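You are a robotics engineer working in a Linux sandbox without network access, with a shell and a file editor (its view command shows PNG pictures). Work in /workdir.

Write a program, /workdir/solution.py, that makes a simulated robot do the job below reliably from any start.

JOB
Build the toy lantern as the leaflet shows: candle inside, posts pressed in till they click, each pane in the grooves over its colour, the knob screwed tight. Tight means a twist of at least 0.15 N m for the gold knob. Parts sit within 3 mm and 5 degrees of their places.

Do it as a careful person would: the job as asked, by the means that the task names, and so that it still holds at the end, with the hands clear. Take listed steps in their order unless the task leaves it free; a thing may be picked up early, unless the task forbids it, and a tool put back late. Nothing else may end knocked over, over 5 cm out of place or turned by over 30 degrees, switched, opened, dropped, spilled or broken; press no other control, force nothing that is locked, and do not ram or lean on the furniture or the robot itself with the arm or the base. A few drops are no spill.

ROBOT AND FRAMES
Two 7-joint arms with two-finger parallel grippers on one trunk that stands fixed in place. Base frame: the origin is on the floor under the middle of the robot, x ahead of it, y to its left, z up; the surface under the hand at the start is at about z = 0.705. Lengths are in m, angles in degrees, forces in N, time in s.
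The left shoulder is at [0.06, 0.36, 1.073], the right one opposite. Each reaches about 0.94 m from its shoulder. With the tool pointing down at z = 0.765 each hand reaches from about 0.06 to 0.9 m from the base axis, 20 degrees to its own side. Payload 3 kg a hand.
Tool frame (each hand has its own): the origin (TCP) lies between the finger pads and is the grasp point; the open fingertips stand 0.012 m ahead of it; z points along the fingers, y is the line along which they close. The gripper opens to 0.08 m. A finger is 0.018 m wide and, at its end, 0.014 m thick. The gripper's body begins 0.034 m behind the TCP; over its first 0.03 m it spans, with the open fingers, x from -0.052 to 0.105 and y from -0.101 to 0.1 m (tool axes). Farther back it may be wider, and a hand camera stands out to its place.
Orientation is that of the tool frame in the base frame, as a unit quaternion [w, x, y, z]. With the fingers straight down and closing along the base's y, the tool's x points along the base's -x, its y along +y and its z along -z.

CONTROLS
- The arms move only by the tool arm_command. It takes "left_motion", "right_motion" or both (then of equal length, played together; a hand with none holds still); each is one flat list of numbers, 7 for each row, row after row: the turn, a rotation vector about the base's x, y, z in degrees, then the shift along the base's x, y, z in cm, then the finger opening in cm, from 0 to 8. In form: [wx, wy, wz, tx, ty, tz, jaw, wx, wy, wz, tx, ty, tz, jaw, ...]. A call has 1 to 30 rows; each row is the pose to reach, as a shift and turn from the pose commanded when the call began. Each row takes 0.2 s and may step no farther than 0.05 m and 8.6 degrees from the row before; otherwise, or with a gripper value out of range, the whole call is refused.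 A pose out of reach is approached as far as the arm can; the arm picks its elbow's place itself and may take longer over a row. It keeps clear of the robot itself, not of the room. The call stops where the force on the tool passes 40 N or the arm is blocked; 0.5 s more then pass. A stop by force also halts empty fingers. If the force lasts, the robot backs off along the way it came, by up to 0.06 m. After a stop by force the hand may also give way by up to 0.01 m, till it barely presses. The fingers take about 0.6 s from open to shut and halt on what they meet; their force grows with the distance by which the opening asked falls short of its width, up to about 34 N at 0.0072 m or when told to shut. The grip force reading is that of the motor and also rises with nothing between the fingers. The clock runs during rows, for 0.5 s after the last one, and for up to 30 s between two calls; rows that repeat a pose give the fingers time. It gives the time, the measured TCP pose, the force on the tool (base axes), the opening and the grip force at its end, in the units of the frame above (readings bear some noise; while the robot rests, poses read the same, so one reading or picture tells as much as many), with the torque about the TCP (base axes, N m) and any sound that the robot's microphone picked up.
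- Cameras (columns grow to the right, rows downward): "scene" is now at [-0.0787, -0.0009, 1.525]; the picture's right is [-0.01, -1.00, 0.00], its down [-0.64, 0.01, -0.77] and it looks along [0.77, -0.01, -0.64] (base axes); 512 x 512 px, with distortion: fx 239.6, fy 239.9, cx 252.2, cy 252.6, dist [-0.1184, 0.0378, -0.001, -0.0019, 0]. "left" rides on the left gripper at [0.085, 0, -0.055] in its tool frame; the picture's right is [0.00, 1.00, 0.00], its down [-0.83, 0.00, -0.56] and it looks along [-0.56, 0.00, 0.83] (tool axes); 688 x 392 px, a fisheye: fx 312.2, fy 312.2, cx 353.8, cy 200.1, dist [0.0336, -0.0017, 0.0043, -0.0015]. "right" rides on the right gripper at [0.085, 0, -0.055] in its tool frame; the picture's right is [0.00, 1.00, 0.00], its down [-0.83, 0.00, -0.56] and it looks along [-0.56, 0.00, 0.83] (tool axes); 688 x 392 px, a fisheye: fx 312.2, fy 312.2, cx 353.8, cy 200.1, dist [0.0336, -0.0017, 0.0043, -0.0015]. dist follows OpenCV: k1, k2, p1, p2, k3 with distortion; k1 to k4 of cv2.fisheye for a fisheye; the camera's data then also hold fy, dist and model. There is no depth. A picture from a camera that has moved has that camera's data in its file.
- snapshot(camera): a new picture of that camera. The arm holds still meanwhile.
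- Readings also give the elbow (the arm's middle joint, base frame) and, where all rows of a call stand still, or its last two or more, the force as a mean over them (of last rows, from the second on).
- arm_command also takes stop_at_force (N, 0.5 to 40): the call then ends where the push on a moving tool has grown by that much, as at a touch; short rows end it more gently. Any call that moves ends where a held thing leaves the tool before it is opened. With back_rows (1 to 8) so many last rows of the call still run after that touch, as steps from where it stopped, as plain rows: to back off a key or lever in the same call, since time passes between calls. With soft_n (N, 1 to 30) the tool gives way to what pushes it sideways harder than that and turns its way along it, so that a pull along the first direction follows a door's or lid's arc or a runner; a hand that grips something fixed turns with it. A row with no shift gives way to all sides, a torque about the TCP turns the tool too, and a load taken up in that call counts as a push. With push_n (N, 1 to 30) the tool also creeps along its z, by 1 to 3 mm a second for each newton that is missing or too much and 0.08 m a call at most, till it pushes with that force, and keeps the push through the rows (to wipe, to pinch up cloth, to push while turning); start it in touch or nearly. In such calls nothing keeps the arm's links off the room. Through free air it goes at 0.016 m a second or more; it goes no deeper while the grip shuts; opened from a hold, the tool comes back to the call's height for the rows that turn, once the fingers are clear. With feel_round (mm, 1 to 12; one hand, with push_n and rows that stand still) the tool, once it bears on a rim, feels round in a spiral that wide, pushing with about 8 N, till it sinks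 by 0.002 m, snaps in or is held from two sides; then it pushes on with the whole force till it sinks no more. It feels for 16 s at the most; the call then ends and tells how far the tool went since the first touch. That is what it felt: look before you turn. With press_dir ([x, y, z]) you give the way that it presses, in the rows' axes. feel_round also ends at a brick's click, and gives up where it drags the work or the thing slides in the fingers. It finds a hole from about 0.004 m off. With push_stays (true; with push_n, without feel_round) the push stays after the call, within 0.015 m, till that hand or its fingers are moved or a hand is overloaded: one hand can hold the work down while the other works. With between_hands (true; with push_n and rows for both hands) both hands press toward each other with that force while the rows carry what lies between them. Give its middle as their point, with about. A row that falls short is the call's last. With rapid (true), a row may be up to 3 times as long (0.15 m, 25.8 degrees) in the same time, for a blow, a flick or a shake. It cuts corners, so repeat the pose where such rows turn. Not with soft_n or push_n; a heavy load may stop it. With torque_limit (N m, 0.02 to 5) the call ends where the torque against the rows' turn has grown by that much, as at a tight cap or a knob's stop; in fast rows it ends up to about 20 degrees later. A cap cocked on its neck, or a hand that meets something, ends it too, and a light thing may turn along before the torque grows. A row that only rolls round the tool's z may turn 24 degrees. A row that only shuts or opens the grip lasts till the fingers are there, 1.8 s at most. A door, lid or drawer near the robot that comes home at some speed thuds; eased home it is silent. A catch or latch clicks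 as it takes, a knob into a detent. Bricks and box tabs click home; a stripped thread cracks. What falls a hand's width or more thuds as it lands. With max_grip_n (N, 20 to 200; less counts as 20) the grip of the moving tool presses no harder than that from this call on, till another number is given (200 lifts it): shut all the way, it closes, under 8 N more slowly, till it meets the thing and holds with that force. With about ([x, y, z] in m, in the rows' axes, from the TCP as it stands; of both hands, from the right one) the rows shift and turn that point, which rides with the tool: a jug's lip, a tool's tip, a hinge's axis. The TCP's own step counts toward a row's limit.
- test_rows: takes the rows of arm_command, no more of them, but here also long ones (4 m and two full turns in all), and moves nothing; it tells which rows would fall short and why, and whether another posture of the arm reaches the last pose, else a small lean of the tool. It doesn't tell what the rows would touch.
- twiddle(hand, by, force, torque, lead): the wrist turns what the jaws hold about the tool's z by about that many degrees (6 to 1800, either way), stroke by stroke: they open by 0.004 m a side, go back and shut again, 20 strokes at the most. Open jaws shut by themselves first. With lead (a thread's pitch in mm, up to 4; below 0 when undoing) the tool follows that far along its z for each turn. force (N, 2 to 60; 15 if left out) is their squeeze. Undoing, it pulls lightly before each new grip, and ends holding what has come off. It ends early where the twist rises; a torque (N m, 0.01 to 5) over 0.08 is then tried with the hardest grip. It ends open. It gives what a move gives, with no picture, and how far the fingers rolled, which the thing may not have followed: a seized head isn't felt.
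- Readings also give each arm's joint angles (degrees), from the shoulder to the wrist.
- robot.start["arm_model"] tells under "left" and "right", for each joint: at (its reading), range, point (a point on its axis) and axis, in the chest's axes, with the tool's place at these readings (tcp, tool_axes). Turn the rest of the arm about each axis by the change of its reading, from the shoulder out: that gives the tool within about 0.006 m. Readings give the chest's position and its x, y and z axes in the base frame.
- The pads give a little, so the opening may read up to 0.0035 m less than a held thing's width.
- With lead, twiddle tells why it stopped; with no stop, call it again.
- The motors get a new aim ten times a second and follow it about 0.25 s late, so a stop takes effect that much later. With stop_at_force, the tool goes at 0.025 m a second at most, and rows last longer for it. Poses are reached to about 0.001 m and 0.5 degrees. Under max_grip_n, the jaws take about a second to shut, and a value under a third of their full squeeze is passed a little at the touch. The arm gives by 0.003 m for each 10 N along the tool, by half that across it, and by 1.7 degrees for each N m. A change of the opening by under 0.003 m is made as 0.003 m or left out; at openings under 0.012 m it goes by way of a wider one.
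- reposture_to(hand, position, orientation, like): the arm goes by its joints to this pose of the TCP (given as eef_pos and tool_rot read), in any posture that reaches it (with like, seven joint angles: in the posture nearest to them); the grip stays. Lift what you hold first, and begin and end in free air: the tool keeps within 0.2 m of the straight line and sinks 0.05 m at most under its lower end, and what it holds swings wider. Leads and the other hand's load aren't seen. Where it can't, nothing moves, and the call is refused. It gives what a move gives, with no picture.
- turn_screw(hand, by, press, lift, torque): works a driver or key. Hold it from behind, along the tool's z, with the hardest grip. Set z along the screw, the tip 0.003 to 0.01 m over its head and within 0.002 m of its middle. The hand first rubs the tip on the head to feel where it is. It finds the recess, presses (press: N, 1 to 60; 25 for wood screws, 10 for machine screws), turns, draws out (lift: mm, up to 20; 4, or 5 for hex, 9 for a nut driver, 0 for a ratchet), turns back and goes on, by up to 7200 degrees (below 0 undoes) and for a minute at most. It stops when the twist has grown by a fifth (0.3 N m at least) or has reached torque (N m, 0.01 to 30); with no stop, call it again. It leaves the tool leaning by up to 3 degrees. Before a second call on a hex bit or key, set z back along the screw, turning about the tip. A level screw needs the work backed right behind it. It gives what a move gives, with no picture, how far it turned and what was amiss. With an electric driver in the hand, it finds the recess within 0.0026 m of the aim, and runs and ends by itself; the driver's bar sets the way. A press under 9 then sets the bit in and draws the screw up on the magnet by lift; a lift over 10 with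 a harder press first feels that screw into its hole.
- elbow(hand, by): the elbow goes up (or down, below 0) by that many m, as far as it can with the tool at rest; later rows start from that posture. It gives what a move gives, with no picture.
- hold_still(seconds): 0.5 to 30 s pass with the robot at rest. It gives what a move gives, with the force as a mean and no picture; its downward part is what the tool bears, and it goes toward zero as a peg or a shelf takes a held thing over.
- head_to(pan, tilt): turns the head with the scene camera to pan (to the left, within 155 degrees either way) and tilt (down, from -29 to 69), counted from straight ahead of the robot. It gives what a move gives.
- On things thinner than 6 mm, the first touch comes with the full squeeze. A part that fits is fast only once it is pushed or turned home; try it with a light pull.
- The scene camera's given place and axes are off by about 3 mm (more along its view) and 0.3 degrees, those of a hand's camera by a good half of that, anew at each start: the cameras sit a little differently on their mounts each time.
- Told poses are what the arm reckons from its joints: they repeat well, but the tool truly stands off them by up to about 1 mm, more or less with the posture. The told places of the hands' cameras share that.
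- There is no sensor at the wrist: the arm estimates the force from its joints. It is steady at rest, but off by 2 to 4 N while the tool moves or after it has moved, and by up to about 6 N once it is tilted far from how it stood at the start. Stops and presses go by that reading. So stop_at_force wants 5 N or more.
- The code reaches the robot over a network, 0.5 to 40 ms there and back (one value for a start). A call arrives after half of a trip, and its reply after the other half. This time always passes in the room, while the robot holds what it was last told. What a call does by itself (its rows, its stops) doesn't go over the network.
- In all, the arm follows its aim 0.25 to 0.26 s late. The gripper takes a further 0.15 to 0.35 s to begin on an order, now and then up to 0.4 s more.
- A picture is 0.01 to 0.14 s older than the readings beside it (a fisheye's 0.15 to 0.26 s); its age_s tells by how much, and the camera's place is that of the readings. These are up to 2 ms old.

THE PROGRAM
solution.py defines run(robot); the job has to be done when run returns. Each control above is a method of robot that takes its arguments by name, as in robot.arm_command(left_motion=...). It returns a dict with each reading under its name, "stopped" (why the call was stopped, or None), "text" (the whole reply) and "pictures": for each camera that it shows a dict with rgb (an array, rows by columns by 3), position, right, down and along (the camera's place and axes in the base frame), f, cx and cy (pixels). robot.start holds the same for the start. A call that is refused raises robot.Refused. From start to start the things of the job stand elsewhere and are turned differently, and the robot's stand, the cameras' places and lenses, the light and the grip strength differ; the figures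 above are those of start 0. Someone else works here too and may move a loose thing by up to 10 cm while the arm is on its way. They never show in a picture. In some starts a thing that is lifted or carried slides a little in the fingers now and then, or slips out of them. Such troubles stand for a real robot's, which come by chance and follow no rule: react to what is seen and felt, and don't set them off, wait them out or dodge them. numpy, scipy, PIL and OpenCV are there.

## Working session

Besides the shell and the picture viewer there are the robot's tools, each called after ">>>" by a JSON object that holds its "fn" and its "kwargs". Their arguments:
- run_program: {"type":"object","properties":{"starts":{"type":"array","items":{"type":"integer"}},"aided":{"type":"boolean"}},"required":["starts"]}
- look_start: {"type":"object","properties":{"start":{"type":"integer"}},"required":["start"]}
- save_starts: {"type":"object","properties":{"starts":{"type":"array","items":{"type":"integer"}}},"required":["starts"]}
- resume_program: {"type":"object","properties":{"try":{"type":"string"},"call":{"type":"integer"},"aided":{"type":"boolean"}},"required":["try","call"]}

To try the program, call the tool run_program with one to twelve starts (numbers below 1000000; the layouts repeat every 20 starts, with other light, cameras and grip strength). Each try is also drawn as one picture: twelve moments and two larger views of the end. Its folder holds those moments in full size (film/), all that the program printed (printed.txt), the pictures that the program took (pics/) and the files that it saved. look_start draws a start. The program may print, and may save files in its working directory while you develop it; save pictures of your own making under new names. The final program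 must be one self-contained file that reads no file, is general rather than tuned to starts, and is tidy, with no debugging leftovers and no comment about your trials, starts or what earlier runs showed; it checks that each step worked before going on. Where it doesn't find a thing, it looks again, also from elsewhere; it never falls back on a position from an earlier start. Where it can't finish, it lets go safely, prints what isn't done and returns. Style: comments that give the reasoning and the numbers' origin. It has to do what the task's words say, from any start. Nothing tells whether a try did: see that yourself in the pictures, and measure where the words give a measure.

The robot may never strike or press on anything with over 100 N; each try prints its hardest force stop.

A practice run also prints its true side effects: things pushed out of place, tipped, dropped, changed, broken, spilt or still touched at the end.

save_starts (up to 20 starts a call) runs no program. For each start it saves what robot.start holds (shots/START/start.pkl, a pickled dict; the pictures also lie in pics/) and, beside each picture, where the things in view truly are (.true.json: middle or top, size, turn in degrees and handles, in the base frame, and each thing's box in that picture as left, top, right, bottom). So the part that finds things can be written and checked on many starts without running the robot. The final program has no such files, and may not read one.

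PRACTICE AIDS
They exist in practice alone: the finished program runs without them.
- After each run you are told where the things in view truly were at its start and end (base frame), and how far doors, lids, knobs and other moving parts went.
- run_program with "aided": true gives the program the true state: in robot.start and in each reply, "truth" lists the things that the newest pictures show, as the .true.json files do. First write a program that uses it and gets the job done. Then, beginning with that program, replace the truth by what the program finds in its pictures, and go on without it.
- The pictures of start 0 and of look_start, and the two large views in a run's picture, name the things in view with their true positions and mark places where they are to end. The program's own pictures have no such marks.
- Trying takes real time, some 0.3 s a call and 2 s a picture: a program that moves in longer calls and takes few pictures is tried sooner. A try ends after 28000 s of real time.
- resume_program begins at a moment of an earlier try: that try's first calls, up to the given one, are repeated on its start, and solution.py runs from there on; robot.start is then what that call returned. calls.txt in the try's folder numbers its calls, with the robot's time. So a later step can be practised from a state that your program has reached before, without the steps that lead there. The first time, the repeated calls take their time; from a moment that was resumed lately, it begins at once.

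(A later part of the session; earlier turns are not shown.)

```bash
cd /workdir; cat src/b_parts.py src/c_hand.py
```

```text
# ---------------------------------------------------------------- the parts
# Sizes in mm, measured in calibrated close-up pictures. Each part's origin is the middle of the
# face that it stands on (the base's: of its top face), with z up.

TRAY_Z = TABLE_Z + 5 * MM
BASE_Z = TABLE_Z + 24 * MM
RACK_Z = TABLE_Z + 21 * MM
FLOORS = (TABLE_Z, TRAY_Z)
CORNERS = [(-1, -1), (1, -1), (1, 1), (-1, 1)]


class Kind:
    """A kind of part and how it is handled. Lengths are given in mm.

    period: the turn about z after which it looks the same (0: round); floors: heights that it may
    stand at; grasp: the TCP's height over its origin; width: between the shut fingers; lean: how far
    the tool can lean against it without touching it elsewhere; entry: its height over its seat at
    which it meets its hole, groove or rod; short: how far over its seat it is let go."""

    def __init__(self, name, shape, period=0, floors=FLOORS, grasp=0, width=0, lean=60, entry=0, short=0):
        self.name, self.shape, self.period, self.floors, self.lean = name, shape, period, floors, lean
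        self.grasp, self.width, self.entry, self.short = grasp * MM, width * MM, entry * MM, short * MM
        self.points = np.concatenate([piece.points for piece in shape])
        self.top = self.points[:, 2].max()
        self.middle = pose(shape[0].points[:, 2].max() / 2 * UP)
        self.twins = (self,)  # the kinds of the same shape
        corners = shape[0].points
        points = np.random.default_rng(0).uniform(corners.min(axis=0), corners.max(axis=0), (1000, 3))
        self.cloud = points[shape[0].distance(points) < 0]  # throughout its first piece


BASE = Kind("base", [piece for s in (-1, 1) for piece in (box("red", (-30, 30), (s * 31, s * 53), (0, 0.01)),
                                                          box("yellow", (s * 31, s * 53), (-30, 30), (0, 0.01)))]
            + [box(None, (-60, 60), (-60, 60), (-24, -3)), lathe(None, (22.5, 0), (22.5, 6))],
            period=180, floors=(BASE_Z,))
CANDLE = Kind("candle", [lathe("white", (18, 0), (18, 28.5), (16.7, 29.7)),
                         lathe("yellow", (2.5, 30), (4.6, 35), (0.5, 48))], grasp=22, width=35.5, entry=6)
POST = Kind("post", [box("black", (-8.8, 8.8), (-8.8, 8.8), (0.2, 99.8)), lathe(None, (3.5, 100), (3.5, 108)),
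                     box(None, (-4.5, 4.5), (-4.5, 4.5), (-12, 0))],
            period=90, floors=(RACK_Z,), grasp=82, width=18, lean=45, entry=12)
RED_PANE, YELLOW_PANE = (Kind(colour + " pane", [box("pane", (-36.5, 36.5), (-2, 2), (0, 98))], period=180,
                              floors=(TRAY_Z,), grasp=80, width=4, lean=30, entry=100)
                         for colour in ("red", "yellow"))
ROOF = Kind("square roof", [Piece("red", [(a * r, b * r, z) for a, b in CORNERS for r, z in ((62, 0), (62, 10), (15, 30))]),
                            lathe("red", (15, 30), (15, 42)), lathe(None, (4, 42), (4, 97))],
            period=90, grasp=70, width=8, lean=30, entry=8)
# The rod's tip would meet the gripper before the bead is home: it slides the last 8 mm by itself.
BEAD = Kind("bead", [lathe("green", (12, 0), (14, 2), (14, 14), (12, 16))], grasp=16, width=27, entry=55, short=8)
ROUND_ROOF = Kind("round roof", [lathe("red", (38, 3), (12, 18)), lathe("red", (12, 18), (12, 28))],
                  grasp=32, width=23, lean=45, entry=39)
KNOB = Kind("knob", [lathe("yellow", (13.1, 0.5), (14, 4), (14, 14), (11.2, 19), (7.5, 21.5), (3, 23))],
            grasp=14, width=27.5, entry=11)
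PANES = RED_PANE.twins = YELLOW_PANE.twins = (RED_PANE, YELLOW_PANE)


def seat(x, y, z, yaw=0):
    return pose(np.array([x, y, z]) * MM, turn(z=yaw))


# The leaflet's steps in its order, each with the part's place on the base. The base's red fields
# lie at its y = 42 and -42 mm, the yellow ones at its x.
STEPS = [(CANDLE, seat(0, 0, 0)),
         *[(POST, seat(42 * a, 42 * b, 0)) for a, b in CORNERS],
         (RED_PANE, seat(0, 42, 0)), (RED_PANE, seat(0, -42, 0)),
         (YELLOW_PANE, seat(42, 0, 0, 90)), (YELLOW_PANE, seat(-42, 0, 0, 90)),
         (ROOF, seat(0, 0, 100)), (BEAD, seat(0, 0, 142)), (ROUND_ROOF, seat(0, 0, 158)), (KNOB, seat(0, 0, 186))]


def tray(middle):
    """The rim of a tray (300 x 270 mm, 17 mm high) round this middle."""
    x, y = middle
    return [box(None, (x + s * 130, x + s * 135), (y - 150, y + 150), (0, 17)) for s in (-1, 1)] + \
           [box(None, (x - 135, x + 135), (y + s * 145, y + s * 150), (0, 17)) for s in (-1, 1)]


# Each tray with its rack, from the middle of the row of parts that stands in it.
POST_TRAY = tray((-60, 0)) + [box(None, (-20, 20), (-118, 118), (0, 20))]
PANE_TRAY = tray((0, -80)) + [box(None, (x - 8, x + 8), (-32, 32), (0, 23)) for x in (-90, -30, 30, 90)]
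# The leaflet, 420 mm wide, leans back on its stand by 28 degrees; from the middle of its lower edge.
LEAFLET = [Piece("white", [(x + 0.53 * z, y, z) for x in (0, 2) for y in (-210, 210) for z in (0, 265)])]


def moved(shape, place):
    """The shape's pieces, set at this pose."""
    return [Piece(piece.colour, carry(place, piece.points) / MM) for piece in shape]


def placed(shape, place):
    return [(piece, place) for piece in shape]


# ---------------------------------------------------------------- moving

class Slipped(Exception):
    """The part is no longer in the fingers of the hand that is named."""


class GiveUp(Exception):
    """The job can't be finished; the message says why."""


class FellShort(GiveUp):
    """The arm could not get to where it was sent."""

    def __init__(self, hand):
        super().__init__(f"the {hand.name} arm can't get to where it is needed")


# How far from the shoulder, seen from above, the wrist is at ease. Nearer, the elbow folds up to
# its stop (at 0.30 m) when the wrist passes shoulder height; at 0.80 m the arm is straight.
NEAREST, FARTHEST, STRETCHED = 0.345, 0.765, 0.80
SWING = 145  # degrees that the tool is turned to either side of its middle yaw; the last joint allows 164
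TOO_MUCH = 5000  # trouble, as counted further down, that rules a grasp out


class Hand:
    """One arm with its gripper and camera. Poses are the tool's, in the base frame."""

    def __init__(self, robot, name):
        self.robot, self.name = robot, name
        self.side = 1 if name == "left" else -1
        self.middle = -75 * self.side  # the yaw in the middle of the last joint's range
        self.mount = np.zeros(6)  # how the camera truly sits against its told place
        self.jaw = 0.08
        self.holds = None  # the grasp on the part in the fingers
        self.grip = None  # that part's pose in the tool frame
        self.clicked = False  # whether a click was heard since this was last cleared
        self.avoided = []  # poses that didn't work out, each with the distance to keep from it
        self.twists = []  # the readings of the torque about the vertical
        self.usual = list(robot.start[name + "_joint angles"])  # elbow up
        self.take_in(robot.start)

    def take_in(self, reply):
        w, x, y, z = reply[self.name + "_tool_rot"]
        self.now = pose(reply[self.name + "_eef_pos"], Rotation.from_quat([x, y, z, w]).as_matrix())
        self.force = np.array(reply[self.name + "_ft_force"])
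        self.twists.append(reply[self.name + "_torque"][2])
        self.width = reply[self.name + "_grip_width"]
        self.elbow = np.array(reply[self.name + "_elbow"])
        self.halted = bool(reply.get("stopped")) or "out of reach" in reply["text"]
        self.listen(reply)
        if self.holds and self.width < self.holds.width / 3:
            self.holds = None
            raise Slipped(self)

    def listen(self, reply):
        self.clicked |= "snap" in reply["text"] or "click" in reply["text"]

    def avoid(self, tool, distance=0.12):
        """Note a pose that was out of reach or blocked, so that others are preferred to it."""
        self.avoided.append((tool, distance))

    def load(self):
        """The pieces of the part in the fingers, as (piece, pose)."""
        return placed(self.holds.kind.shape, self.now @ self.grip) if self.holds else []

    def yaw(self, tool):
        """The tool's turn about the vertical (0: camera toward the robot), without a jump
        within the last joint's range."""
        closing = tool[:3, 1]
        return self.middle + wrap(np.degrees(np.arctan2(-closing[0], closing[1])) - self.middle)

    def stroke(self):
        """How many degrees the tool can still turn clockwise, seen from above."""
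        return self.yaw(self.now) - self.middle + SWING

    def outward(self, tool, shoulder=1):
        """From the own shoulder (-1: the other) to the wrist, 0.21 m behind the TCP, seen from above."""
        return (carry(tool, -0.21 * UP) - [0.06, 0.36 * self.side * shoulder, 0]) * [1, 1, 0]

    def intruding(self, tool):
        """The trouble of working on the other hand's side, which may well reach the same part."""
        inward = -self.side * tool[1, 3]
        return 200 * (inward > 0.03) + 100 * inward

    def eased(self, tool, least=NEAREST, most=FARTHEST):
        """The pose, shifted toward the shoulder or away from it as far as the arm needs."""
        outward = self.outward(tool)
        distance = np.linalg.norm(outward)
        return shifted(tool, unit(outward) * (np.clip(distance, least, most) - distance))

    def motion(self, poses):
        """These poses as the rows of a call. A turn runs on past 180 degrees without a jump."""
        rows, last = [], np.zeros(3)
        for each in poses:
            short = turn_of(each[:3, :3] @ self.now[:3, :3].T)
            last = min(short, short - 360 * unit(short), key=lambda way: np.linalg.norm(way - last))
            rows += [*last, *(100 * (each[:3, 3] - self.now[:3, 3])), 100 * self.jaw]
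        return {self.name + "_motion": [round(float(value), 4) for value in rows]}

    def play(self, poses, **options):
        """One arm_command through these poses, a row each. Pushes go straight down."""
        if "push_n" in options and tilt_of(self.now) < 178:
            options["press_dir"] = [0, 0, -1]
        self.take_in(self.robot.arm_command(**self.motion(poses), **options))

    def line(self, start, end, step):
        """Poses from start to end, at most step and 8 degrees apart: straight, but round the shoulder."""
        swing = self.yaw(end) - self.yaw(start)
        lean = turn_of((turn(z=swing) @ start[:3, :3]).T @ end[:3, :3])
        least = min(NEAREST, *np.linalg.norm([self.outward(start), self.outward(end)], axis=1))
        for count in itertools.count(int((abs(swing) + np.linalg.norm(lean)) / 8) + 1):
            poses = [pose(start[:3, 3] + s * (end - start)[:3, 3], turn(z=s * swing) @ start[:3, :3] @ turn(*(s * lean)))
                     for s in np.linspace(0, 1, count + 1)]
            poses = [self.eased(each, least, np.inf) for each in poses]
            if np.linalg.norm(np.diff(poses, axis=0)[:, :3, 3], axis=1).max() <= step or count > 100:
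                return poses[1:]

    def path(self, targets, step=0.04):
        return [each for start, end in zip((self.now, *targets), targets) for each in self.line(start, end, step)]

    def reaches(self, *targets):
        """Whether the arm can go through the targets, asked without moving."""
        poses = self.path(targets)
        poses = poses[::-((len(poses) + 29) // 30)][::-1]  # a test takes 30 rows too, but longer ones
        return "fall short" not in self.robot.test_rows(**self.motion(poses))["text"]

    def reposture(self, tool):
        """By the joints to this pose in free air, with the elbow up."""
        x, y, z, w = Rotation.from_matrix(tool[:3, :3]).as_quat()
        with contextlib.suppress(self.robot.Refused):
            self.take_in(self.robot.reposture_to(hand=self.name, position=tool[:3, 3].tolist(),
                                                 orientation=[w, x, y, z], like=self.usual))

    def go(self, *targets, step=0.04, rest=0, **options):
        """Through the targets, then so many rows at rest. Tells whether the tool got there."""
        poses = self.path(targets, step) + [targets[-1]] * rest
        # A call takes 30 rows, and its turns must stay well under 180 degrees.
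        for chunk in np.array_split(np.array(poses), (len(poses) + 19) // 20):
            self.play(chunk, **options)
            if self.halted:
                return False
        return True

    def rise(self, height, **options):
        return self.go(shifted(self.now, height * UP), step=8 * MM, **options)

    def unload(self):
        """Take back a push, which leaves the arm's aim 0.55 mm deeper for each newton."""
        self.rise(MM + max(self.force[2], 0) * 0.55 * MM)

    def sink(self, target, force=5, **options):
        """Down to the target, slowly, unless the tool touches something. Tells whether it got there."""
        return self.go(target, step=(2 if force <= 5 else 5) * MM, stop_at_force=force, **options)

    def drag(self, way):
        """Draw along what the tool rests on, in short pulls: fingers that slide off it would take the tray along."""
        self.play([self.now] * 3, push_n=7)
        level, count = self.now[2, 3], int(np.linalg.norm(way) / (12 * MM)) + 1
        for _ in range(count):
            if not self.go(shifted(self.now, way / count), step=3 * MM, push_n=7) or self.now[2, 3] < level - 2 * MM:
                break

    def roll(self, degrees, step=23, **options):
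        """Turn about the vertical on the spot. Returns how far the tool really turned."""
        start, left = self.yaw(self.now), degrees
        while abs(left) > 0.5:
            part = np.clip(left, -25 * step, 25 * step).clip(-160, 160)
            shares = np.arange(1, np.ceil(abs(part) / step) + 1) / np.ceil(abs(part) / step)
            left -= part
            self.play([pose(self.now[:3, 3], turn(z=s * part) @ self.now[:3, :3]) for s in shares], **options)
            if self.halted:
                break
        return self.yaw(self.now) - start

    def set_jaw(self, opening):
        self.jaw = opening
        self.play([self.now])

    def look(self):
        reply = self.robot.snapshot(camera=self.name)
        self.listen(reply)
        view = View(reply["pictures"][self.name], self.width, self.mount)
        self.now = view.tool  # told ten times finer than in the readings
        return view


def tool_at(position, yaw, lean=0):
    """The tool pointing down, or leaning about its closing line (above 0: away from its camera)."""
    return pose(position, turn(z=yaw) @ turn(y=lean) @ DOWN)


def at_height(tool, z):
    return shifted(tool, (z - tool[2, 3]) * UP)


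def backed(tool, z):
    """The tool drawn back along its own axis to this height, so that it keeps its target in view."""
    return shifted(tool, tool[:3, 2] * (z - tool[2, 3]) / tool[2, 2])


def drawn(tool, z):
    """The tool at this height, moved as steeply as it can be while a part slides between its fingers."""
    way = UP - tool[2, 1] * tool[:3, 1]
    return shifted(tool, way * (z - tool[2, 3]) / way[2])


def calibrate(hand, views, base):
    """Find how the hand's camera really sits, from views of the base with the tool turned.

    The cameras sit about 2 mm and 0.2 degrees off; the base lies level on the table."""
    edges = []
    for view in views:
        place, _ = fit(BASE.shape, base, [view], (10, 10, 5, 1, 1, 5))
        found = match_edges(view, BASE.shape, place, 2, ())
        edges.append(found[found[:, 7] > 0])
    base = pose([*base[:2, 3], BASE_Z], turn(z=yaw_of(base)))

    def residuals(x):
        return np.concatenate([misses(view, each, base @ nudge(x[:6]), view.told @ nudge(x[6:]))
                               for view, each in zip(views, edges)])

    x = np.zeros(12)
    spread = np.array([10 * MM, 10 * MM, 0.7 * MM, 0.1, 0.1, 5, 2 * MM, 2 * MM, 2 * MM, 0.2, 0.2, 0.2])
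    for scale in (5, 1, 0.5):
        x = robust_solve(residuals, x, spread, scale)
    hand.mount = x[6:]
    return base @ nudge(x[:6]), np.mean(np.abs(residuals(x)) < 1)


# ---------------------------------------------------------------- keeping clear

def hand_boxes(shut, opened):
    """Gripper, its motor, camera, wrist, and the fingers on their way between two openings, as x, y and z
    ranges in mm (tool frame)."""
    boxes = [((-32, 32), (-102, 102), (-70, -34)), ((-54, -20), (-19, 19), (-85, -44)),
             ((30, 113), (-16, 16), (-85, -48)), ((-50, 50), (-50, 50), (-130, -110)),
             ((-88, 88), (-88, 88), (-190, -180))]
    inner, outer = shut / MM / 2, opened / MM / 2
    for side in (-1, 1):
        boxes += [((-10, 10), (side * inner, side * (outer + 14)), (-10, 12)),
                  ((-12, 12), (side * inner, side * (outer + 27)), (-34, -10))]
    return boxes


@functools.cache
def hand_points(shut, opened):
    """Points 7 mm apart throughout those boxes."""
    return MM * np.concatenate([np.stack(np.meshgrid(*[np.linspace(a, b, int(abs(b - a) / 7) + 2) for a, b in each]),
                                         axis=-1).reshape(-1, 3) for each in hand_boxes(shut, opened)])


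class Relief:
    """How high things stand round a point of the table, in 2 mm cells."""

    def __init__(self, things, middle):
        self.corner = middle[:2] - 0.3
        self.heights = np.full((300, 300), TABLE_Z, np.float32)
        for piece, place in things:
            points = carry(place, piece.points)
            covered = cv2.fillConvexPoly(np.zeros((300, 300), np.uint8), cv2.convexHull(self.cells(points)), 1)
            rows, columns = np.nonzero(covered)
            faces = piece.faces @ inverse(place)
            faces = faces[faces[:, 2] > 0.2]  # those that look upward; steeper ones count as walls
            tops = -((np.column_stack([columns, rows]) * 2 * MM + self.corner) @ faces[:, :2].T + faces[:, 3]) / faces[:, 2]
            self.heights[rows, columns] = np.maximum(self.heights[rows, columns], tops.min(axis=1, initial=points[:, 2].max()))
        self.grown = {}

    def cells(self, points):
        return ((points[:, :2] - self.corner) / (2 * MM)).round().astype(np.int32)

    def touched(self, points, margin):
        """Which points would touch something if they were off sideways by so many mm."""
        if margin not in self.grown:
            disc = cv2.getStructuringElement(cv2.MORPH_ELLIPSE, (margin + 1, margin + 1))
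            self.grown[margin] = cv2.dilate(self.heights, disc)
        columns, rows = self.cells(points).clip(0, 299).T
        return points[:, 2] < self.grown[margin][rows, columns] + 1.5 * MM

    def room(self, points):
        """How many mm (up to 16) the points may be off sideways and still clear everything, or None."""
        return next((margin for margin in (16, 10, 6, 2, 0) if not self.touched(points, margin).any()), None)

    def bearing(self, points):
        """The height of the highest things under these points if those would bear their middle, else None."""
        cells = self.cells(points).clip(0, 299)
        heights = self.heights[cells[:, 1], cells[:, 0]]
        support = cv2.convexHull(cells[heights > heights.max() - 2 * MM])
        return heights.max() if cv2.pointPolygonTest(support, cells.mean(axis=0), True) > 2 else None

    def open_ways(self, part, hand):
        """The level shifts, up to 0.12 m, on which the points of a part and of the hand on it meet nothing new.

        Of the part only the leading edge counts: one that lies aslant rides up on what passes under that edge."""
        sides = ConvexHull(part[:, :2]).equations
        points = np.concatenate([part + 3 * MM * UP, hand])
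        points = points[~self.touched(points, 0)]
        for yaw in range(0, 360, 15):
            ahead = turn(z=yaw)[:, 0]
            leading = ((points + 8 * MM * ahead)[:, :2] @ sides[:, :2].T + sides[:, 2]).max(axis=1) > 0
            exposed = points[leading | (points[:, 2] > part[:, 2].max())]
            for length in range(3, 121, 3):
                if self.touched(exposed + length * MM * ahead, 0).any():
                    break
                if length in (15, 30, 42, 60, 84, 120):
                    yield length * MM * ahead


def trouble(hand, tool, grasp, relief, liked=None):
    """How awkward it is to sink to this pose from above, in degrees of wrist turn.

    Best is a pose with room round it, within easy reach, upright and near the yaw liked (else with
    the camera toward the robot)."""
    yaw = hand.yaw(tool)
    own, other = (np.linalg.norm(hand.outward(tool, shoulder)) for shoulder in (1, -1))
    room = relief.room(carry(tool, hand_points(grasp.width, grasp.opening)))
    crowding = {16: 0, 10: 60, 6: 160, 2: 400, 0: TOO_MUCH, None: np.inf}[room]
    strain = abs(yaw - (hand.middle / 3 if liked is None else liked)) + 1000 * (abs(yaw - hand.middle) > 150)
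    reach = 25 * max(NEAREST - min(own, other), own - FARTHEST, 0) / MM + TOO_MUCH * (own > STRETCHED)
    failed = any(alike(tool, at_height(each, tool[2, 3]), distance, 40) for each, distance in hand.avoided)
    lean = 180 - tilt_of(tool)
    return crowding + strain + reach + 10 * lean + lean ** 2 / 20 + 2000 * failed
```

```bash
cd /workdir; cat src/a_geom.py
```

```text
import contextlib
import functools
import itertools

import cv2
import numpy as np
from scipy.spatial import ConvexHull
from scipy.spatial.transform import Rotation

MM = 0.001
UP = np.array([0.0, 0.0, 1.0])
DOWN = np.diag([-1.0, 1.0, -1.0])  # the tool's axes with the fingers down, closing along y
TABLE_Z = 0.705
WOOD = (0.13, 0.36)  # log ratios red/green and green/blue of table and trays, against the gripper's grey
CAMERA_IN_TOOL = np.array([0.085, 0.0, -0.055])


# ---------------------------------------------------------------- poses (4 x 4 matrices)

def turn(x=0.0, y=0.0, z=0.0):
    """Rotation matrix of a rotation vector given in degrees."""
    return cv2.Rodrigues(np.radians([x, y, z]).astype(float))[0]


def turn_of(rotation):
    """Rotation vector, in degrees, of a rotation matrix."""
    return Rotation.from_matrix(rotation).as_rotvec(degrees=True)


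def pose(position=(0, 0, 0), rotation=np.eye(3)):
    matrix = np.eye(4)
    matrix[:3, :3] = rotation
    matrix[:3, 3] = position
    return matrix


def nudge(six):
    """Pose of three shifts (m) and three turns (degrees)."""
    return pose(six[:3], turn(*six[3:]))


def inverse(matrix):
    return pose(-matrix[:3, :3].T @ matrix[:3, 3], matrix[:3, :3].T)


def carry(matrix, points):
    return np.asarray(points, float) @ matrix[:3, :3].T + matrix[:3, 3]


def shifted(matrix, shift):
    """The pose moved along the base's axes."""
    return pose(matrix[:3, 3] + shift, matrix[:3, :3])


def yaw_of(matrix):
    return np.degrees(np.arctan2(matrix[1, 0], matrix[0, 0]))


def tilt_of(matrix):
    return np.degrees(np.arccos(np.clip(matrix[2, 2], -1, 1)))


def apart(one, other):
    """The distance between two poses, seen from above."""
    return np.linalg.norm((one - other)[:2, 3])


def alike(one, other, distance, degrees=np.inf):
    change = inverse(one) @ other
    return np.linalg.norm(change[:3, 3]) < distance and np.linalg.norm(turn_of(change[:3, :3])) < degrees


def wrap(angle, period=360.0):
    return (angle + period / 2) % period - period / 2


def unit(vector):
    vector = np.asarray(vector, float)
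    return vector / (np.linalg.norm(vector, axis=-1, keepdims=True) + 1e-12)


# ---------------------------------------------------------------- shapes

class Piece:
    """A convex piece of one colour, from its corner points in mm."""

    def __init__(self, colour, points):
        self.colour = colour
        self.points = np.asarray(points, float) * MM
        self.faces = np.unique(ConvexHull(self.points).equations.round(9), axis=0)

    def distance(self, points):
        """How far points lie outside the piece (below 0: inside); too short off its corners."""
        return (points @ self.faces[:, :3].T + self.faces[:, 3]).max(axis=-1)

    def blocks(self, eye, points, margin, beyond):
        """Which sight lines from eye to points pass through the piece, grown by margin.

        With beyond, a hit behind the point counts too."""
        normals = self.faces[:, :3]
        slack = margin - self.faces[:, 3] - normals @ eye
        rate = (points - eye) @ normals.T
        reach = slack / np.where(np.abs(rate) < 1e-12, 1e-12, rate)
        enter = np.where(rate < 0, reach, 0).max(axis=1)
        leave = np.where(rate >= 0, reach, np.inf).min(axis=1)
        return (enter < leave) & (beyond | (enter < 1))


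def box(colour, xs, ys, zs):
    return Piece(colour, [(x, y, z) for x in xs for y in ys for z in zs])


def lathe(colour, *rings):
    """A round piece through the given (radius, height) rings."""
    angles = np.linspace(0, 2 * np.pi, 32, endpoint=False)
    return Piece(colour, [(r * np.cos(a), r * np.sin(a), z) for r, z in rings for a in angles])


def fingers(opening):
    """The gripper's body, drawn generously, and both fingers in the tool frame, as things that hide the view."""
    pieces = [box("hand", (-52, 45), (-101, 101), (-64, -34))]
    for side in (-1, 1):
        y = opening / MM / 2
        pieces.append(box("hand", (-10, 10), (side * (y - 1), side * (y + 15)), (-12, 12.5)))
        pieces.append(Piece("hand", [(x, side * (y + dy), z) for x in (-12, 12) for dy, z in
                                     ((5, -8), (16, -2), (22, -36), (48, -36), (42, -20))]))
    return pieces


# ---------------------------------------------------------------- pictures

def ramp(value, low, high):
    return np.clip((value - low) / (high - low), 0, 1)


class View:
    """One picture of a hand's camera, with the lens and the camera's told place."""

    def __init__(self, picture, opening, mount):
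        axes = np.array([picture["right"], picture["down"], picture["along"]], float).T
        self.told = pose(picture["position"], Rotation.from_matrix(axes).as_matrix())
        self.focal = np.array([picture["f"], picture["fy"]], float)
        self.centre = np.array([picture["cx"], picture["cy"]], float)
        self.lens = np.array(picture["dist"], float)
        self.set_mount(mount)
        self.tool = self.told @ inverse(TOLD_MOUNT)
        self.hand = [(piece, self.tool) for piece in fingers(opening)]
        # The gripper's grey body fills the two lower corners of every picture: dividing by it
        # takes out exposure and colour cast.
        rgb = picture["rgb"].astype(np.float32) + 2
        grey = np.median(np.concatenate([rgb[-14:-2, 30:70], rgb[-14:-2, -58:-28]], 1), (0, 1))
        self.rgb = cv2.GaussianBlur(rgb / grey.astype(np.float32), (0, 0), 0.6)
        self.rgb *= self.tint()
        self.masks = {}

    def tint(self):
        """The factors that give the table's wood its usual colour: a window's light may fall on it
        and not on the gripper."""
        steps = np.linspace(-0.25, 0.25, 41)
        points = np.dstack(np.meshgrid(self.eye[0] + steps, self.eye[1] + steps, [TABLE_Z])).reshape(-1, 3)
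        pixels = self.project(points)
        logs = np.log(sample(self.rgb, pixels[None])[0][self.within(pixels) & ~self.hidden(points, ())])
        off = -np.diff(logs, axis=1) - WOOD
        off = off[(np.linalg.norm(off, axis=1) < 0.3) & (logs.max(axis=1) > -1.1)]
        red, blue = np.median(off, axis=0) if len(off) > 50 else (0, 0)
        return np.exp([-red, 0, blue]).astype(np.float32)

    def set_mount(self, mount):
        self.camera = self.told @ nudge(mount)
        self.eye = self.camera[:3, 3]

    def mask(self, colour):
        """How much (0 to 1) each pixel is of this colour.

        The limits, in log ratios, run halfway between the wood and each paint."""
        if colour not in self.masks:
            logs = np.log(cv2.GaussianBlur(self.rgb, (0, 0), 0.7))
            rg, gb = logs[..., 0] - logs[..., 1], logs[..., 1] - logs[..., 2]
            light = logs.max(axis=2)
            lit = ramp(light, -1.7, -1.3)
            if colour == "red":
                mask = ramp(rg - 0.6 * gb, 0.12, 0.32) * lit
            elif colour == "yellow":
                mask = ramp(gb, 0.58, 0.78) * ramp(rg, -0.15, 0) * ramp(rg, 0.75, 0.55) * lit
            elif colour == "green":
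                mask = ramp(rg, -0.2, -0.45) * ramp(gb, 0.15, 0.35) * lit
            elif colour == "white":
                mask = ramp(gb + rg, 0.40, 0.27) * ramp(gb, -0.3, -0.15) * ramp(light, -1, -0.7)
            elif colour == "black":  # darker than all round it: shaded wood is as dark as a post's glossy side
                around = cv2.morphologyEx(light, cv2.MORPH_CLOSE, np.ones((61, 61)))
                mask = ramp(around - light, 0.2, 1.1) * ramp(np.hypot(rg, gb), 1.0, 0.75)
            else:  # a pane: red and yellow, the one printed on the other
                mask = np.maximum(self.mask("red"), ramp(gb + rg, 0.85, 1.05) * ramp(rg, -0.15, 0) * lit)
            self.masks[colour] = mask.astype(np.float32)
        return self.masks[colour]

    def project(self, points, camera=None):
        """Pixels of base-frame points (cv2.fisheye's model)."""
        camera = self.camera if camera is None else camera
        local = (np.asarray(points, float) - camera[:3, 3]) @ camera[:3, :3]
        radius = np.hypot(local[..., 0], local[..., 1]) + 1e-12
        angle = np.minimum(np.arctan2(radius, local[..., 2]), 1.5)
        bent = angle * np.polyval([*self.lens[::-1], 1], angle ** 2)
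        return local[..., :2] * (bent / radius)[..., None] * self.focal + self.centre

    def within(self, pixels, border=4):
        """Which pixels lie in the picture and inside the lens's dark rim (1.08 f from the middle)."""
        height, width = self.rgb.shape[:2]
        inside = (pixels > border).all(-1) & (pixels < np.array([width, height]) - 1 - border).all(-1)
        return inside & (np.linalg.norm((pixels - self.centre) / self.focal, axis=-1) < 1.08)

    def hidden(self, points, others, colour=None):
        """Which points are hidden by the hand or other pieces, or lie before their own colour."""
        result = np.zeros(len(points), bool)
        for piece, place in [*self.hand, *others]:
            back = inverse(place)
            same = piece.colour == colour or (colour == "pane" and piece.colour == "red")
            result |= piece.blocks(carry(back, self.eye), carry(back, points), 0.5 * MM, same)
        return result


def sample(image, pixels):
    pixels = pixels.astype(np.float32)
    return cv2.remap(image, pixels[..., 0], pixels[..., 1], cv2.INTER_LINEAR,
                     borderMode=cv2.BORDER_REPLICATE)


# The hand cameras look 34.17 degrees (0.5617 : 0.8273) off the tool's z, toward the fingers.
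TOLD_MOUNT = pose(CAMERA_IN_TOOL, turn(y=-34.17) @ turn(z=90))


# ---------------------------------------------------------------- fitting shapes to pictures

def outline(view, piece, place, spacing=3.0):
    """Points on the piece's outline (own frame), their pixels and outward directions."""
    world = carry(place, piece.points)
    sight = unit(world - view.eye)
    ahead = unit(sight.mean(axis=0))
    across = unit(np.cross(ahead, view.camera[:3, 1]))
    flat = sight @ np.array([across, np.cross(ahead, across)]).T / np.maximum(sight @ ahead, 0.05)[:, None]
    ring = cv2.convexHull((flat * 1000).astype(np.float32), returnPoints=False)[:, 0]
    ring = np.append(ring, ring[0])
    along = np.append(0, np.cumsum(np.linalg.norm(np.diff(sight[ring], axis=0), axis=1)))
    stops = np.linspace(0, along[-1], int(np.clip(along[-1] * view.focal[0] / spacing, 12, 150)), endpoint=False)
    edge = np.searchsorted(along, stops, side="right") - 1
    share = ((stops - along[edge]) / np.diff(along)[edge])[:, None]
    start, end = piece.points[ring[edge]], piece.points[ring[edge + 1]]
    points = start + share * (end - start)
    pixels = view.project(carry(place, points))
    tangent = unit(view.project(carry(place, points + 0.01 * (end - start))) - pixels)
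    normal = tangent[:, ::-1] * [1, -1]
    inward = view.project(carry(place, points + 0.01 * (piece.points.mean(axis=0) - points))) - pixels
    normal *= -np.sign((normal * inward).sum(axis=1))[:, None]
    return points, pixels, normal


def match_edges(view, shape, place, reach, others):
    """For each visible outline point, the nearby pixel where its colour really ends."""
    found = []
    steps = np.arange(-reach - 3.5, reach + 3.6, 0.5)
    for piece in shape:
        if piece.colour is None:
            continue
        points, pixels, normal = outline(view, piece, place)
        rest = [(other, place) for other in shape if other is not piece]
        keep = view.within(pixels) & ~view.hidden(carry(place, points), [*rest, *others], piece.colour)
        if not keep.any():
            continue
        points, pixels, normal = points[keep], pixels[keep], normal[keep]
        line = pixels[:, None] + steps[:, None] * normal[:, None]
        side = (normal[:, ::-1] * [1, -1])[:, None]
        colours = sum(sample(view.rgb, line + k * side) for k in (-1, 0, 1)) / 3
        inside = sample(view.mask(piece.colour), line)
        slope = np.linalg.norm(colours[:, 2:] - colours[:, :-2], axis=2)[:, 5:-5]
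        own = np.maximum(inside[:, 1:-13], inside[:, 4:-10])
        beyond = np.minimum(inside[:, 10:-4], inside[:, 13:-1])
        peak = (slope[:, 1:-1] >= slope[:, :-2]) & (slope[:, 1:-1] > slope[:, 2:])
        change = np.maximum(own - beyond, 0)
        merit = peak * change * slope[:, 1:-1] * np.exp(-0.7 * (steps[7:-7] / reach) ** 2)
        rows, best = np.arange(len(points)), merit.argmax(axis=1)
        before, top, after = (slope[rows, best + k] for k in range(3))
        fine = np.clip(0.5 * (before - after) / np.minimum(before - 2 * top + after, -1e-9), -1, 1)
        offset = steps[7:-7][best] + 0.5 * fine
        good = (merit[rows, best] > 0) & (change[rows, best] > 0.3)
        found.append(np.column_stack([points, pixels + offset[:, None] * normal, normal, good]))
    return np.concatenate(found) if found else np.zeros((0, 8))


def misses(view, edges, place, camera=None):
    """Distances in pixels, across the outline, from the model's points to the edges found."""
    return ((view.project(carry(place, edges[:, :3]), camera) - edges[:, 3:5]) * edges[:, 5:7]).sum(axis=1)


def robust_solve(residuals, x, spread, scale):
    """Gauss-Newton with Cauchy weights; spread is each unknown's expected size (0 fixes it).

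    Neighbouring edge points err together, so each counts as if it were 1 px uncertain."""
    free = np.flatnonzero(spread)
    x = x.copy()
    for _ in range(4):
        now = residuals(x)
        slopes = np.column_stack([(residuals(x + 1e-3 * spread * (np.arange(len(x)) == k)) - now) * 1e3
                                  for k in free])
        weighted = slopes.T / (1 + (now / scale) ** 2)
        x[free] -= spread[free] * np.linalg.solve(weighted @ slopes + np.eye(len(free)),
                                                  weighted @ now + x[free] / spread[free])
    return x


def fit(shape, guess, views, spread, reaches=(12, 6, 3, 2), others=()):
    """Refine a pose on the pictures' edges. Returns it with the share of the outline that fits.

    spread: how far the guess may be off along (mm) and about (degrees) the part's own axes."""
    spread = np.array(spread, float) * [MM, MM, MM, 1, 1, 1]
    x = np.zeros(6)
    for reach in reaches:
        every = [match_edges(view, shape, guess @ nudge(x), reach, others) for view in views]
        edges = [each[each[:, 7] > 0] for each in every]
        if sum(map(len, edges)) < 8:
            return guess, 0.0

        def residuals(six):
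            place = guess @ nudge(six)
            return np.concatenate([misses(view, each, place) for view, each in zip(views, edges)])

        x = robust_solve(residuals, x, spread, reach / 4)
    return guess @ nudge(x), (np.abs(residuals(x)) < 1.2).sum() / sum(map(len, every))


# ---------------------------------------------------------------- searching

GRID = 4 * MM  # three to four pixels in the pictures taken from survey height
TABLE_CELLS = np.arange(0.20, 0.86, GRID), np.arange(-0.66, 0.70, GRID)


def sighted(view, known):
    """The pixels that show neither the lens's rim nor the gripper nor one of the known pieces."""
    height, width = view.rgb.shape[:2]
    free = view.within(np.dstack(np.meshgrid(np.arange(width), np.arange(height))), 1).astype(np.float32)
    for piece, place in [*view.hand, *known]:
        cv2.fillPoly(free, [outline(view, piece, place)[1].round().astype(np.int32)], 0)
    return free


def cast(views, colour, heights, known=()):
    """How much of this colour the views show, in the mean, in each cell over the table at these heights."""
    cells = np.dstack(np.meshgrid(*TABLE_CELLS, [0.0], indexing="ij")).reshape(*map(len, TABLE_CELLS), 3)
    total, seen = np.zeros((2, *cells.shape[:2], len(heights)), np.float32)
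    for view in views:
        clear = sighted(view, known)
        for level, height in enumerate(heights):
            pixels = view.project(cells + height * UP)
            weight = sample(clear, pixels)
            total[..., level] += weight * sample(view.mask(colour), pixels)
            seen[..., level] += weight
    return total / np.maximum(seen, 1)


def candidates(shape, views, height, rotations, count):
    """The poses at this height that look most like the shape, best first.

    The views' colours are cast onto level slices through the shape; a pose scores by how much
    more of the right colour lies inside the shape than in a band round it."""
    steps = np.arange(-24, 25) * GRID  # wide enough for the square roof's corners
    stencil = np.dstack(np.meshgrid(steps, steps, [0.0], indexing="ij")).reshape(49, 49, 3)
    scores = np.zeros((len(rotations), *map(len, TABLE_CELLS)), np.float32)
    colours = {piece.colour for piece in shape} - {None}
    for colour in colours:
        pieces = [piece for piece in shape if piece.colour == colour]
        tall = np.concatenate([piece.points for piece in pieces]) @ rotations[0][2]
        levels = np.linspace(tall.min(), tall.max(), int(np.clip(np.ptp(tall) / (6 * MM), 1, 5)) + 2)[1:-1]
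        slices = np.moveaxis(cast(views, colour, height + levels), 2, 0)
        for score, rotation in zip(scores, rotations):
            gap = np.array([np.min([piece.distance((stencil + level * UP) @ rotation) for piece in pieces], axis=0)
                            for level in levels])
            inside, band = gap < 1.5 * MM, (gap > 4 * MM) & (gap < 12 * MM)
            for picture, kernel in zip(slices, inside / inside.sum() - band / band.sum()):
                score += cv2.filter2D(picture, -1, kernel / len(colours), borderType=cv2.BORDER_CONSTANT)
    best, which = scores.max(axis=0), scores.argmax(axis=0)
    peaks = np.argwhere((best == cv2.dilate(best, np.ones((11, 11)))) & (best > 0.08))
    peaks = sorted(map(tuple, peaks), key=lambda peak: -best[peak])[:count]
    return [pose([TABLE_CELLS[0][i], TABLE_CELLS[1][j], height], rotations[which[i, j]]) for i, j in peaks]


def tumbled(piece, now, before, count):
    """Like candidates, for a block at any tilt and up to 0.14 m over the table.

    now and before are views, each with the pieces known in them. Only other colour counts, and only where
    it is new. Of 2000 random turns one lies within about 8 degrees of the block's."""
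    margin = 24  # cells, enough for half a pane's diagonal and its band
    now, before = (cast(views, piece.colour, TABLE_Z + GRID * np.arange(35), known) ** 2 for views, known in (now, before))
    volume = np.pad(np.maximum(now - before, 0), margin)
    seeds = 2 * np.argwhere(cv2.blur(volume, (5, 5))[::2, ::2, ::2] > 0.15)
    centres = np.array([TABLE_CELLS[0][0], TABLE_CELLS[1][0], TABLE_Z]) + (seeds - margin) * GRID
    middle, half = piece.points.mean(axis=0), np.ptp(piece.points, axis=0) / 2
    random = np.random.default_rng(0)
    points = random.uniform(-1, 1, (4000, 3)) * (half + 12 * MM)
    points = points[(np.abs(points) > half - 10 * MM).sum(axis=1) > 1]  # near the edges: a print covers the middle
    gap = piece.distance(points + middle)
    points = np.concatenate([points[gap < 0][:50], points[gap > 6 * MM][:70]])
    weights = np.repeat([1 / 50, -1 / 70], [50, 70]).astype(np.float32)
    strides = np.array(volume.strides) // volume.itemsize
    rotations = Rotation.from_quat(random.normal(size=(2000, 4))).as_matrix()
    scores = np.array([volume.take((seeds @ strides)[:, None] + (points @ each.T / GRID).round().astype(int) @ strides)
                       @ weights for each in rotations])
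    best, which, places = scores.max(axis=0), scores.argmax(axis=0), []
    while len(places) < count and best.max(initial=0) > 0.08:
        seed = best.argmax()
        places.append(pose(centres[seed], rotations[which[seed]]) @ pose(-middle))
        best[np.linalg.norm(centres - centres[seed], axis=1) < 15 * MM] = 0
    return places
```

```bash
cd /workdir; cat dev/e10.py; cat dev/hooks.py; cat dev/story.py; ls runs | tail -30
```

```text
# whole job with forced drops (each step with chance CHANCE[kind], once)
import random
CHANCE = {'candle': .3, 'post': .25, 'red pane': .5, 'yellow pane': .5, 'square roof': .3, 'bead': .3, 'round roof': .3, 'knob': .4}
_aim2 = Job.aim
_seen, _rng = set(), []
def _aim_drop(job, hand, place):
    if not _rng: _rng.append(random.Random(int(abs(job.scene.base[0, 3]) * 1e7)))
    rng = _rng[0]
    if id(place) not in _seen:
        _seen.add(id(place))
        if rng.random() < CHANCE[hand.holds.kind.name]:
            other = job.hands[hand is job.hands[0]]; job.park(other)
            target = job.scene.base @ place @ inverse(hand.grip)
            z = job.cruise(hand, hand.now)
            way = [at_height(hand.now, z), hand.eased(at_height(pose(target[:3, 3], hand.now[:3, :3]), z))]
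            poses = hand.line(hand.now, way[0], 0.04); up = len(poses); poses += hand.line(way[0], way[1], 0.04)
            k = rng.randrange(1, up + 2) if rng.random() < 0.9 else rng.randrange(2, len(poses))
            poses = poses[:k + 4][:30]
            rows = []
            for i, each in enumerate(poses):
                rows += [*turn_of(each[:3, :3] @ hand.now[:3, :3].T), *(100 * (each[:3, 3] - hand.now[:3, 3])), 100 * min(hand.width + 0.008, 0.08) if i >= k - 1 else 0]
            LOG('DROP', hand.holds.kind.name, 'at row', k, 'of', up)
            hand.take_in(hand.robot.arm_command(**{hand.name + '_motion': [round(float(v), 4) for v in rows]}))
            hand.set_jaw(0)
    return _aim2(job, hand, place)
Job.aim = _aim_drop


# ======== dev hooks
import time as _time, json as _json, sys as _sys
_log = open('log.txt', 'w')
_state = {'pic': 0, 'calls': -2, 'quiet': 0}
def LOG(*a):
    _log.write(' '.join(str(x) for x in a) + '\n'); _log.flush()
np.set_printoptions(suppress=True, linewidth=200)
def p6(T):
    R = T[:3, :3] if T[2, 2] > -0.5 else T[:3, :3] @ DOWN
    if abs(T[2, 1]) > .8: R = T[:3, :3] @ turn(x=-90)
    return '[' + ' '.join(f'{x:.1f}' for x in np.r_[T[:3, 3]*1000, turn_of(R @ turn(z=-yaw_of(R)))[:2], yaw_of(R)]) + ']'
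_take_in = Hand.take_in
_known = ('t:', 'left_', 'right_', 'left joints', 'right joints', 'chest', 'head pan', 'stop')
_last = {}
_TN = {'candle': 'toy candle', 'post': 'lantern post', 'red pane': 'red picture pane', 'yellow pane': 'yellow picture pane', 'square roof': 'square lantern roof', 'bead': 'green lantern bead', 'round roof': 'round lantern roof', 'knob': 'gold knob'}
def _take(self, reply):
    try:
        return _take_in(self, reply)
    finally:
        if reply is not _last.get(self.name):
            _last[self.name] = reply
            _state['calls'] += 1
            extra = [l for l in reply['text'].split('\n') if l and not l.startswith(_known)]
            tr = ''
            if self.holds and 'truth' in reply:
                c = [o for o in reply['truth'] if o['name'] == _TN[self.holds.kind.name]]
                if c:
                    o = min(c, key=lambda o: np.linalg.norm(np.array(o['centre']) - self.now[:3, 3]))
                    tr = f"T{np.round(carry(inverse(self.now), o['centre'])*1000).astype(int).tolist()} tilt {o['tilt']}"
            LOG(f"    c{_state['calls']} t{reply['t']:.0f}", self.name[0], p6(self.now), 'F', *reply[self.name+'_ft_force'], 'Tz', reply[self.name+'_torque'][2], 'w', round(self.width*1000, 1), (reply['stopped'] or '').split('; the comm')[0].replace('the force on the tool changed by as much as was asked','TOUCH').replace('stopped in ',''), extra or '', tr, 'G', reply[self.name+'_grip_force'], 'E', round(reply[self.name+'_elbow'][2]*100), 'J', *[round(x) for x in reply[self.name+'_joint angles']])
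            if 'truth' in reply:
                with open('truth.txt', 'a') as f: f.write(_json.dumps([_state['calls'], [(o['name'], o.get('centre'), o.get('yaw'), o.get('tilt')) for o in reply['truth']]]) + '\n')
Hand.take_in = _take
_reaches = Hand.reaches
def _rc(self, *t):
    test = self.robot.test_rows; box_ = []
    class R:
        Refused = self.robot.Refused
        def test_rows(_, **k): box_.append(test(**k)); return box_[0]
    robot, self.robot = self.robot, R()
    try: r = _reaches(self, *t)
    finally: self.robot = robot
    _state['calls'] += TESTS_COUNT
    if not r: LOG('   NOREACH', self.name, p6(t[-1]), box_[0]['text'][:230])
    return r
TESTS_COUNT = 1
Hand.reaches = _rc
_rp = Hand.reposture
def _rp2(self, t): LOG('   REPOSTURE', self.name); return _rp(self, t)
Hand.reposture = _rp2
_look = Hand.look
def _lk(self):
    v = _look(self); _state['pic'] += 1; _state['calls'] += 1; v.number = _state['pic']
    with open('views.txt', 'a') as f: f.write(_json.dumps([v.number, self.name, self.width, list(self.mount), _state['calls']]) + '\n')
    return v
Hand.look = _lk
_fit = fit
def fit(shape, guess, views, spread, *a, **k):
    r = _fit(shape, guess, views, spread, *a, **k)
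    who = _sys._getframe(1).f_code.co_name
    if not _state['quiet'] and who not in ('calibrate', '<listcomp>', 'refine', 'best_of'):
        LOG('   fit', who, [getattr(v, 'number', 0) for v in views], p6(r[0]), 'd', p6(inverse(guess) @ r[0]), f'{r[1]:.2f}')
        with open('fits.txt', 'a') as f: f.write(_json.dumps([who, [getattr(v, 'number', 0) for v in views], guess.tolist(), r[0].tolist(), r[1]]) + '\n')
    return r
_refine = refine
def refine(kind, guess, views, *a, **k):
    r = _refine(kind, guess, views, *a, **k)
    if not _state['quiet']: LOG('   refine', kind.name, [v.number for v in views], p6(r[0]), 'd', p6(inverse(guess) @ r[0]), f'{r[1]:.2f}')
    return r
import pickle as _pickle, base64 as _b64
_KINDS = {k.name: k for k in (CANDLE, POST, RED_PANE, YELLOW_PANE, ROOF, BEAD, ROUND_ROOF, KNOB)}
def _dump(job, name):
    s = job.scene
    d = dict(base=s.base, built=[i for i, st in enumerate(STEPS) if not any(st[1] is t[1] for t in s.todo)], loose=[(p.kind.name, p.place) for p in s.loose], trays={k: v[0][1] for k, v in s.trays.items()}, leaflet=[p for _, p in s.leaflet],
             hands=[dict(mount=h.mount, jaw=h.jaw, holds=h.holds and (h.holds.kind.name, h.holds.part.place), grip=h.grip) for h in job.hands])
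    with open('states.txt', 'a') as f: f.write(f"{_state['calls']} {name} {_b64.b64encode(_pickle.dumps(d)).decode()}\n")
def _restore(job, text):
    d = _pickle.loads(_b64.b64decode(text)); s = job.scene
    job.hands[0].look()
    s.first_views = [View(dict(p, rgb=cv2.imdecode(np.frombuffer(b, np.uint8), 1)[..., ::-1]), w, np.array(m)) for p, b, w, m in _pickle.loads(_b64.b64decode(_FIRST))]
    s.base = d['base']
    for i in (range(d['built']) if isinstance(d['built'], int) else d['built']): s.add(*STEPS[i])
    s.loose = [Part(_KINDS[n], p) for n, p in d['loose']]
    s.first_parts = [Part(_KINDS[n], p) for n, p in _pickle.loads(_b64.b64decode(_FIRST_STATE))['loose']]
    s.trays = {k: placed((PANE_TRAY, POST_TRAY)[k], v) for k, v in d['trays'].items()}
    s.leaflet = [(LEAFLET[0], p) for p in d.get('leaflet', [])]
    for h, e in zip(job.hands, d['hands']):
        h.mount, h.jaw, h.holds, h.grip = e['mount'], e['jaw'], e['holds'] and Grasp(Part(_KINDS[e['holds'][0]], e['holds'][1]), 0, 0, _KINDS[e['holds'][0]].grasp), e['grip']
def _wrap(cls, name, quiet=False, after=None):
    f = getattr(cls, name)
    def g(self, *a, **k):
        LOG('>', name, *[getattr(x, 'name', None) or getattr(getattr(x, 'kind', None), 'name', '') for x in a])
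        _state['quiet'] += quiet
        if name in ('build_in', 'aim', 'enter', 'screw'): _dump(self, name)
        try: r = f(self, *a, **k)
        finally: _state['quiet'] -= quiet
        if isinstance(r, (bool, np.bool_, float, str)) or after or name == 'inspect': LOG('<', name, round(r*1000, 1) if isinstance(r, float) else r if isinstance(r, (bool, np.bool_, str)) else '', after(self) if after else '')
        return r
    setattr(cls, name, g)
_wrap(Scene, 'find_lantern', True, lambda s: p6(s.base) if s.base is not None else '')
_wrap(Scene, 'find_leaflet', True, lambda s: p6(s.leaflet[0][1]) if s.leaflet else 'NONE')
_wrap(Scene, 'find_parts', True, lambda s: ' '.join(p.kind.name + p6(p.place) + ('' if p.upright() else 'FALLEN') for p in s.loose) + f' trays {len(s.trays)}')
for _n in [n for n, v in vars(Job).items() if callable(v) and not n.startswith('_') and not isinstance(v, staticmethod) and n not in ('cruise', 'travel', 'fly', 'park', 'see_lantern', 'see_grip', 'tighten', 'pictures', 'choose_grasp', 'choose_seat', 'put_in', 'look_again', 'start_thread')]:
    _wrap(Job, _n)
_calibrate = calibrate
def calibrate(hand, *a):
    r = _calibrate(hand, *a); LOG('   calibrated', hand.name, p6(r[0]), round(r[1], 2), np.round(hand.mount * [1e3, 1e3, 1e3, 1, 1, 1], 2)); return r
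# story.py RUN..: the steps in which something was dropped
import sys,re
for run in sys.argv[1:]:
    print('==',run)
    for s in open(f'/workdir/runs/{run}/log.txt').read().split('> build_in ')[1:]:
        if 'DROP' not in s and '> survey' not in s: continue
        name=s.split('\n')[0].strip(); out=[]
        for l in s.split('\n'):
            if l.startswith('DROP'): out.append('DROP'+l.split('row')[1])
            elif l.startswith('< find_parts'):
                f=[m for m in re.findall(r'([a-z ]+\[[^]]*\](?:FALLEN)?)',l[12:]) if m.strip().startswith(name) and ('FALLEN' in m or name not in ('post','red pane','yellow pane'))]
                out.append('found'+(''.join(m[m.index('['):] for m in f) or ' -'))
            elif l.startswith('<') and (' False' in l or 'inspect' in l or 'holds_fast' in l): out.append(l[2:].strip())
            elif re.match(r'> (hand_on|put_back|take_again|sight|shove)',l): out.append(' '.join(l[2:].split()[:2]))
            elif 'out of reach' in l: out.append('REACH')
            elif 'passed its limit' in l: out.append('FORCE')
            elif 'first touch' in l: out.append('FEEL')
        print(' ',name+':',' | '.join(out)[:900])
044_start526
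044_start527
044_start528
044_start529
045_start524
046_start530
046_start531
046_start532
046_start533
046_start534
046_start535
046_start536
046_start537
046_start538
046_start539
047_start533
048_start533
049_start533
050_start535
051_start535
052_start540
052_start541
052_start542
052_start543
052_start544
052_start545
052_start546
052_start547
052_start548
052_start549
```

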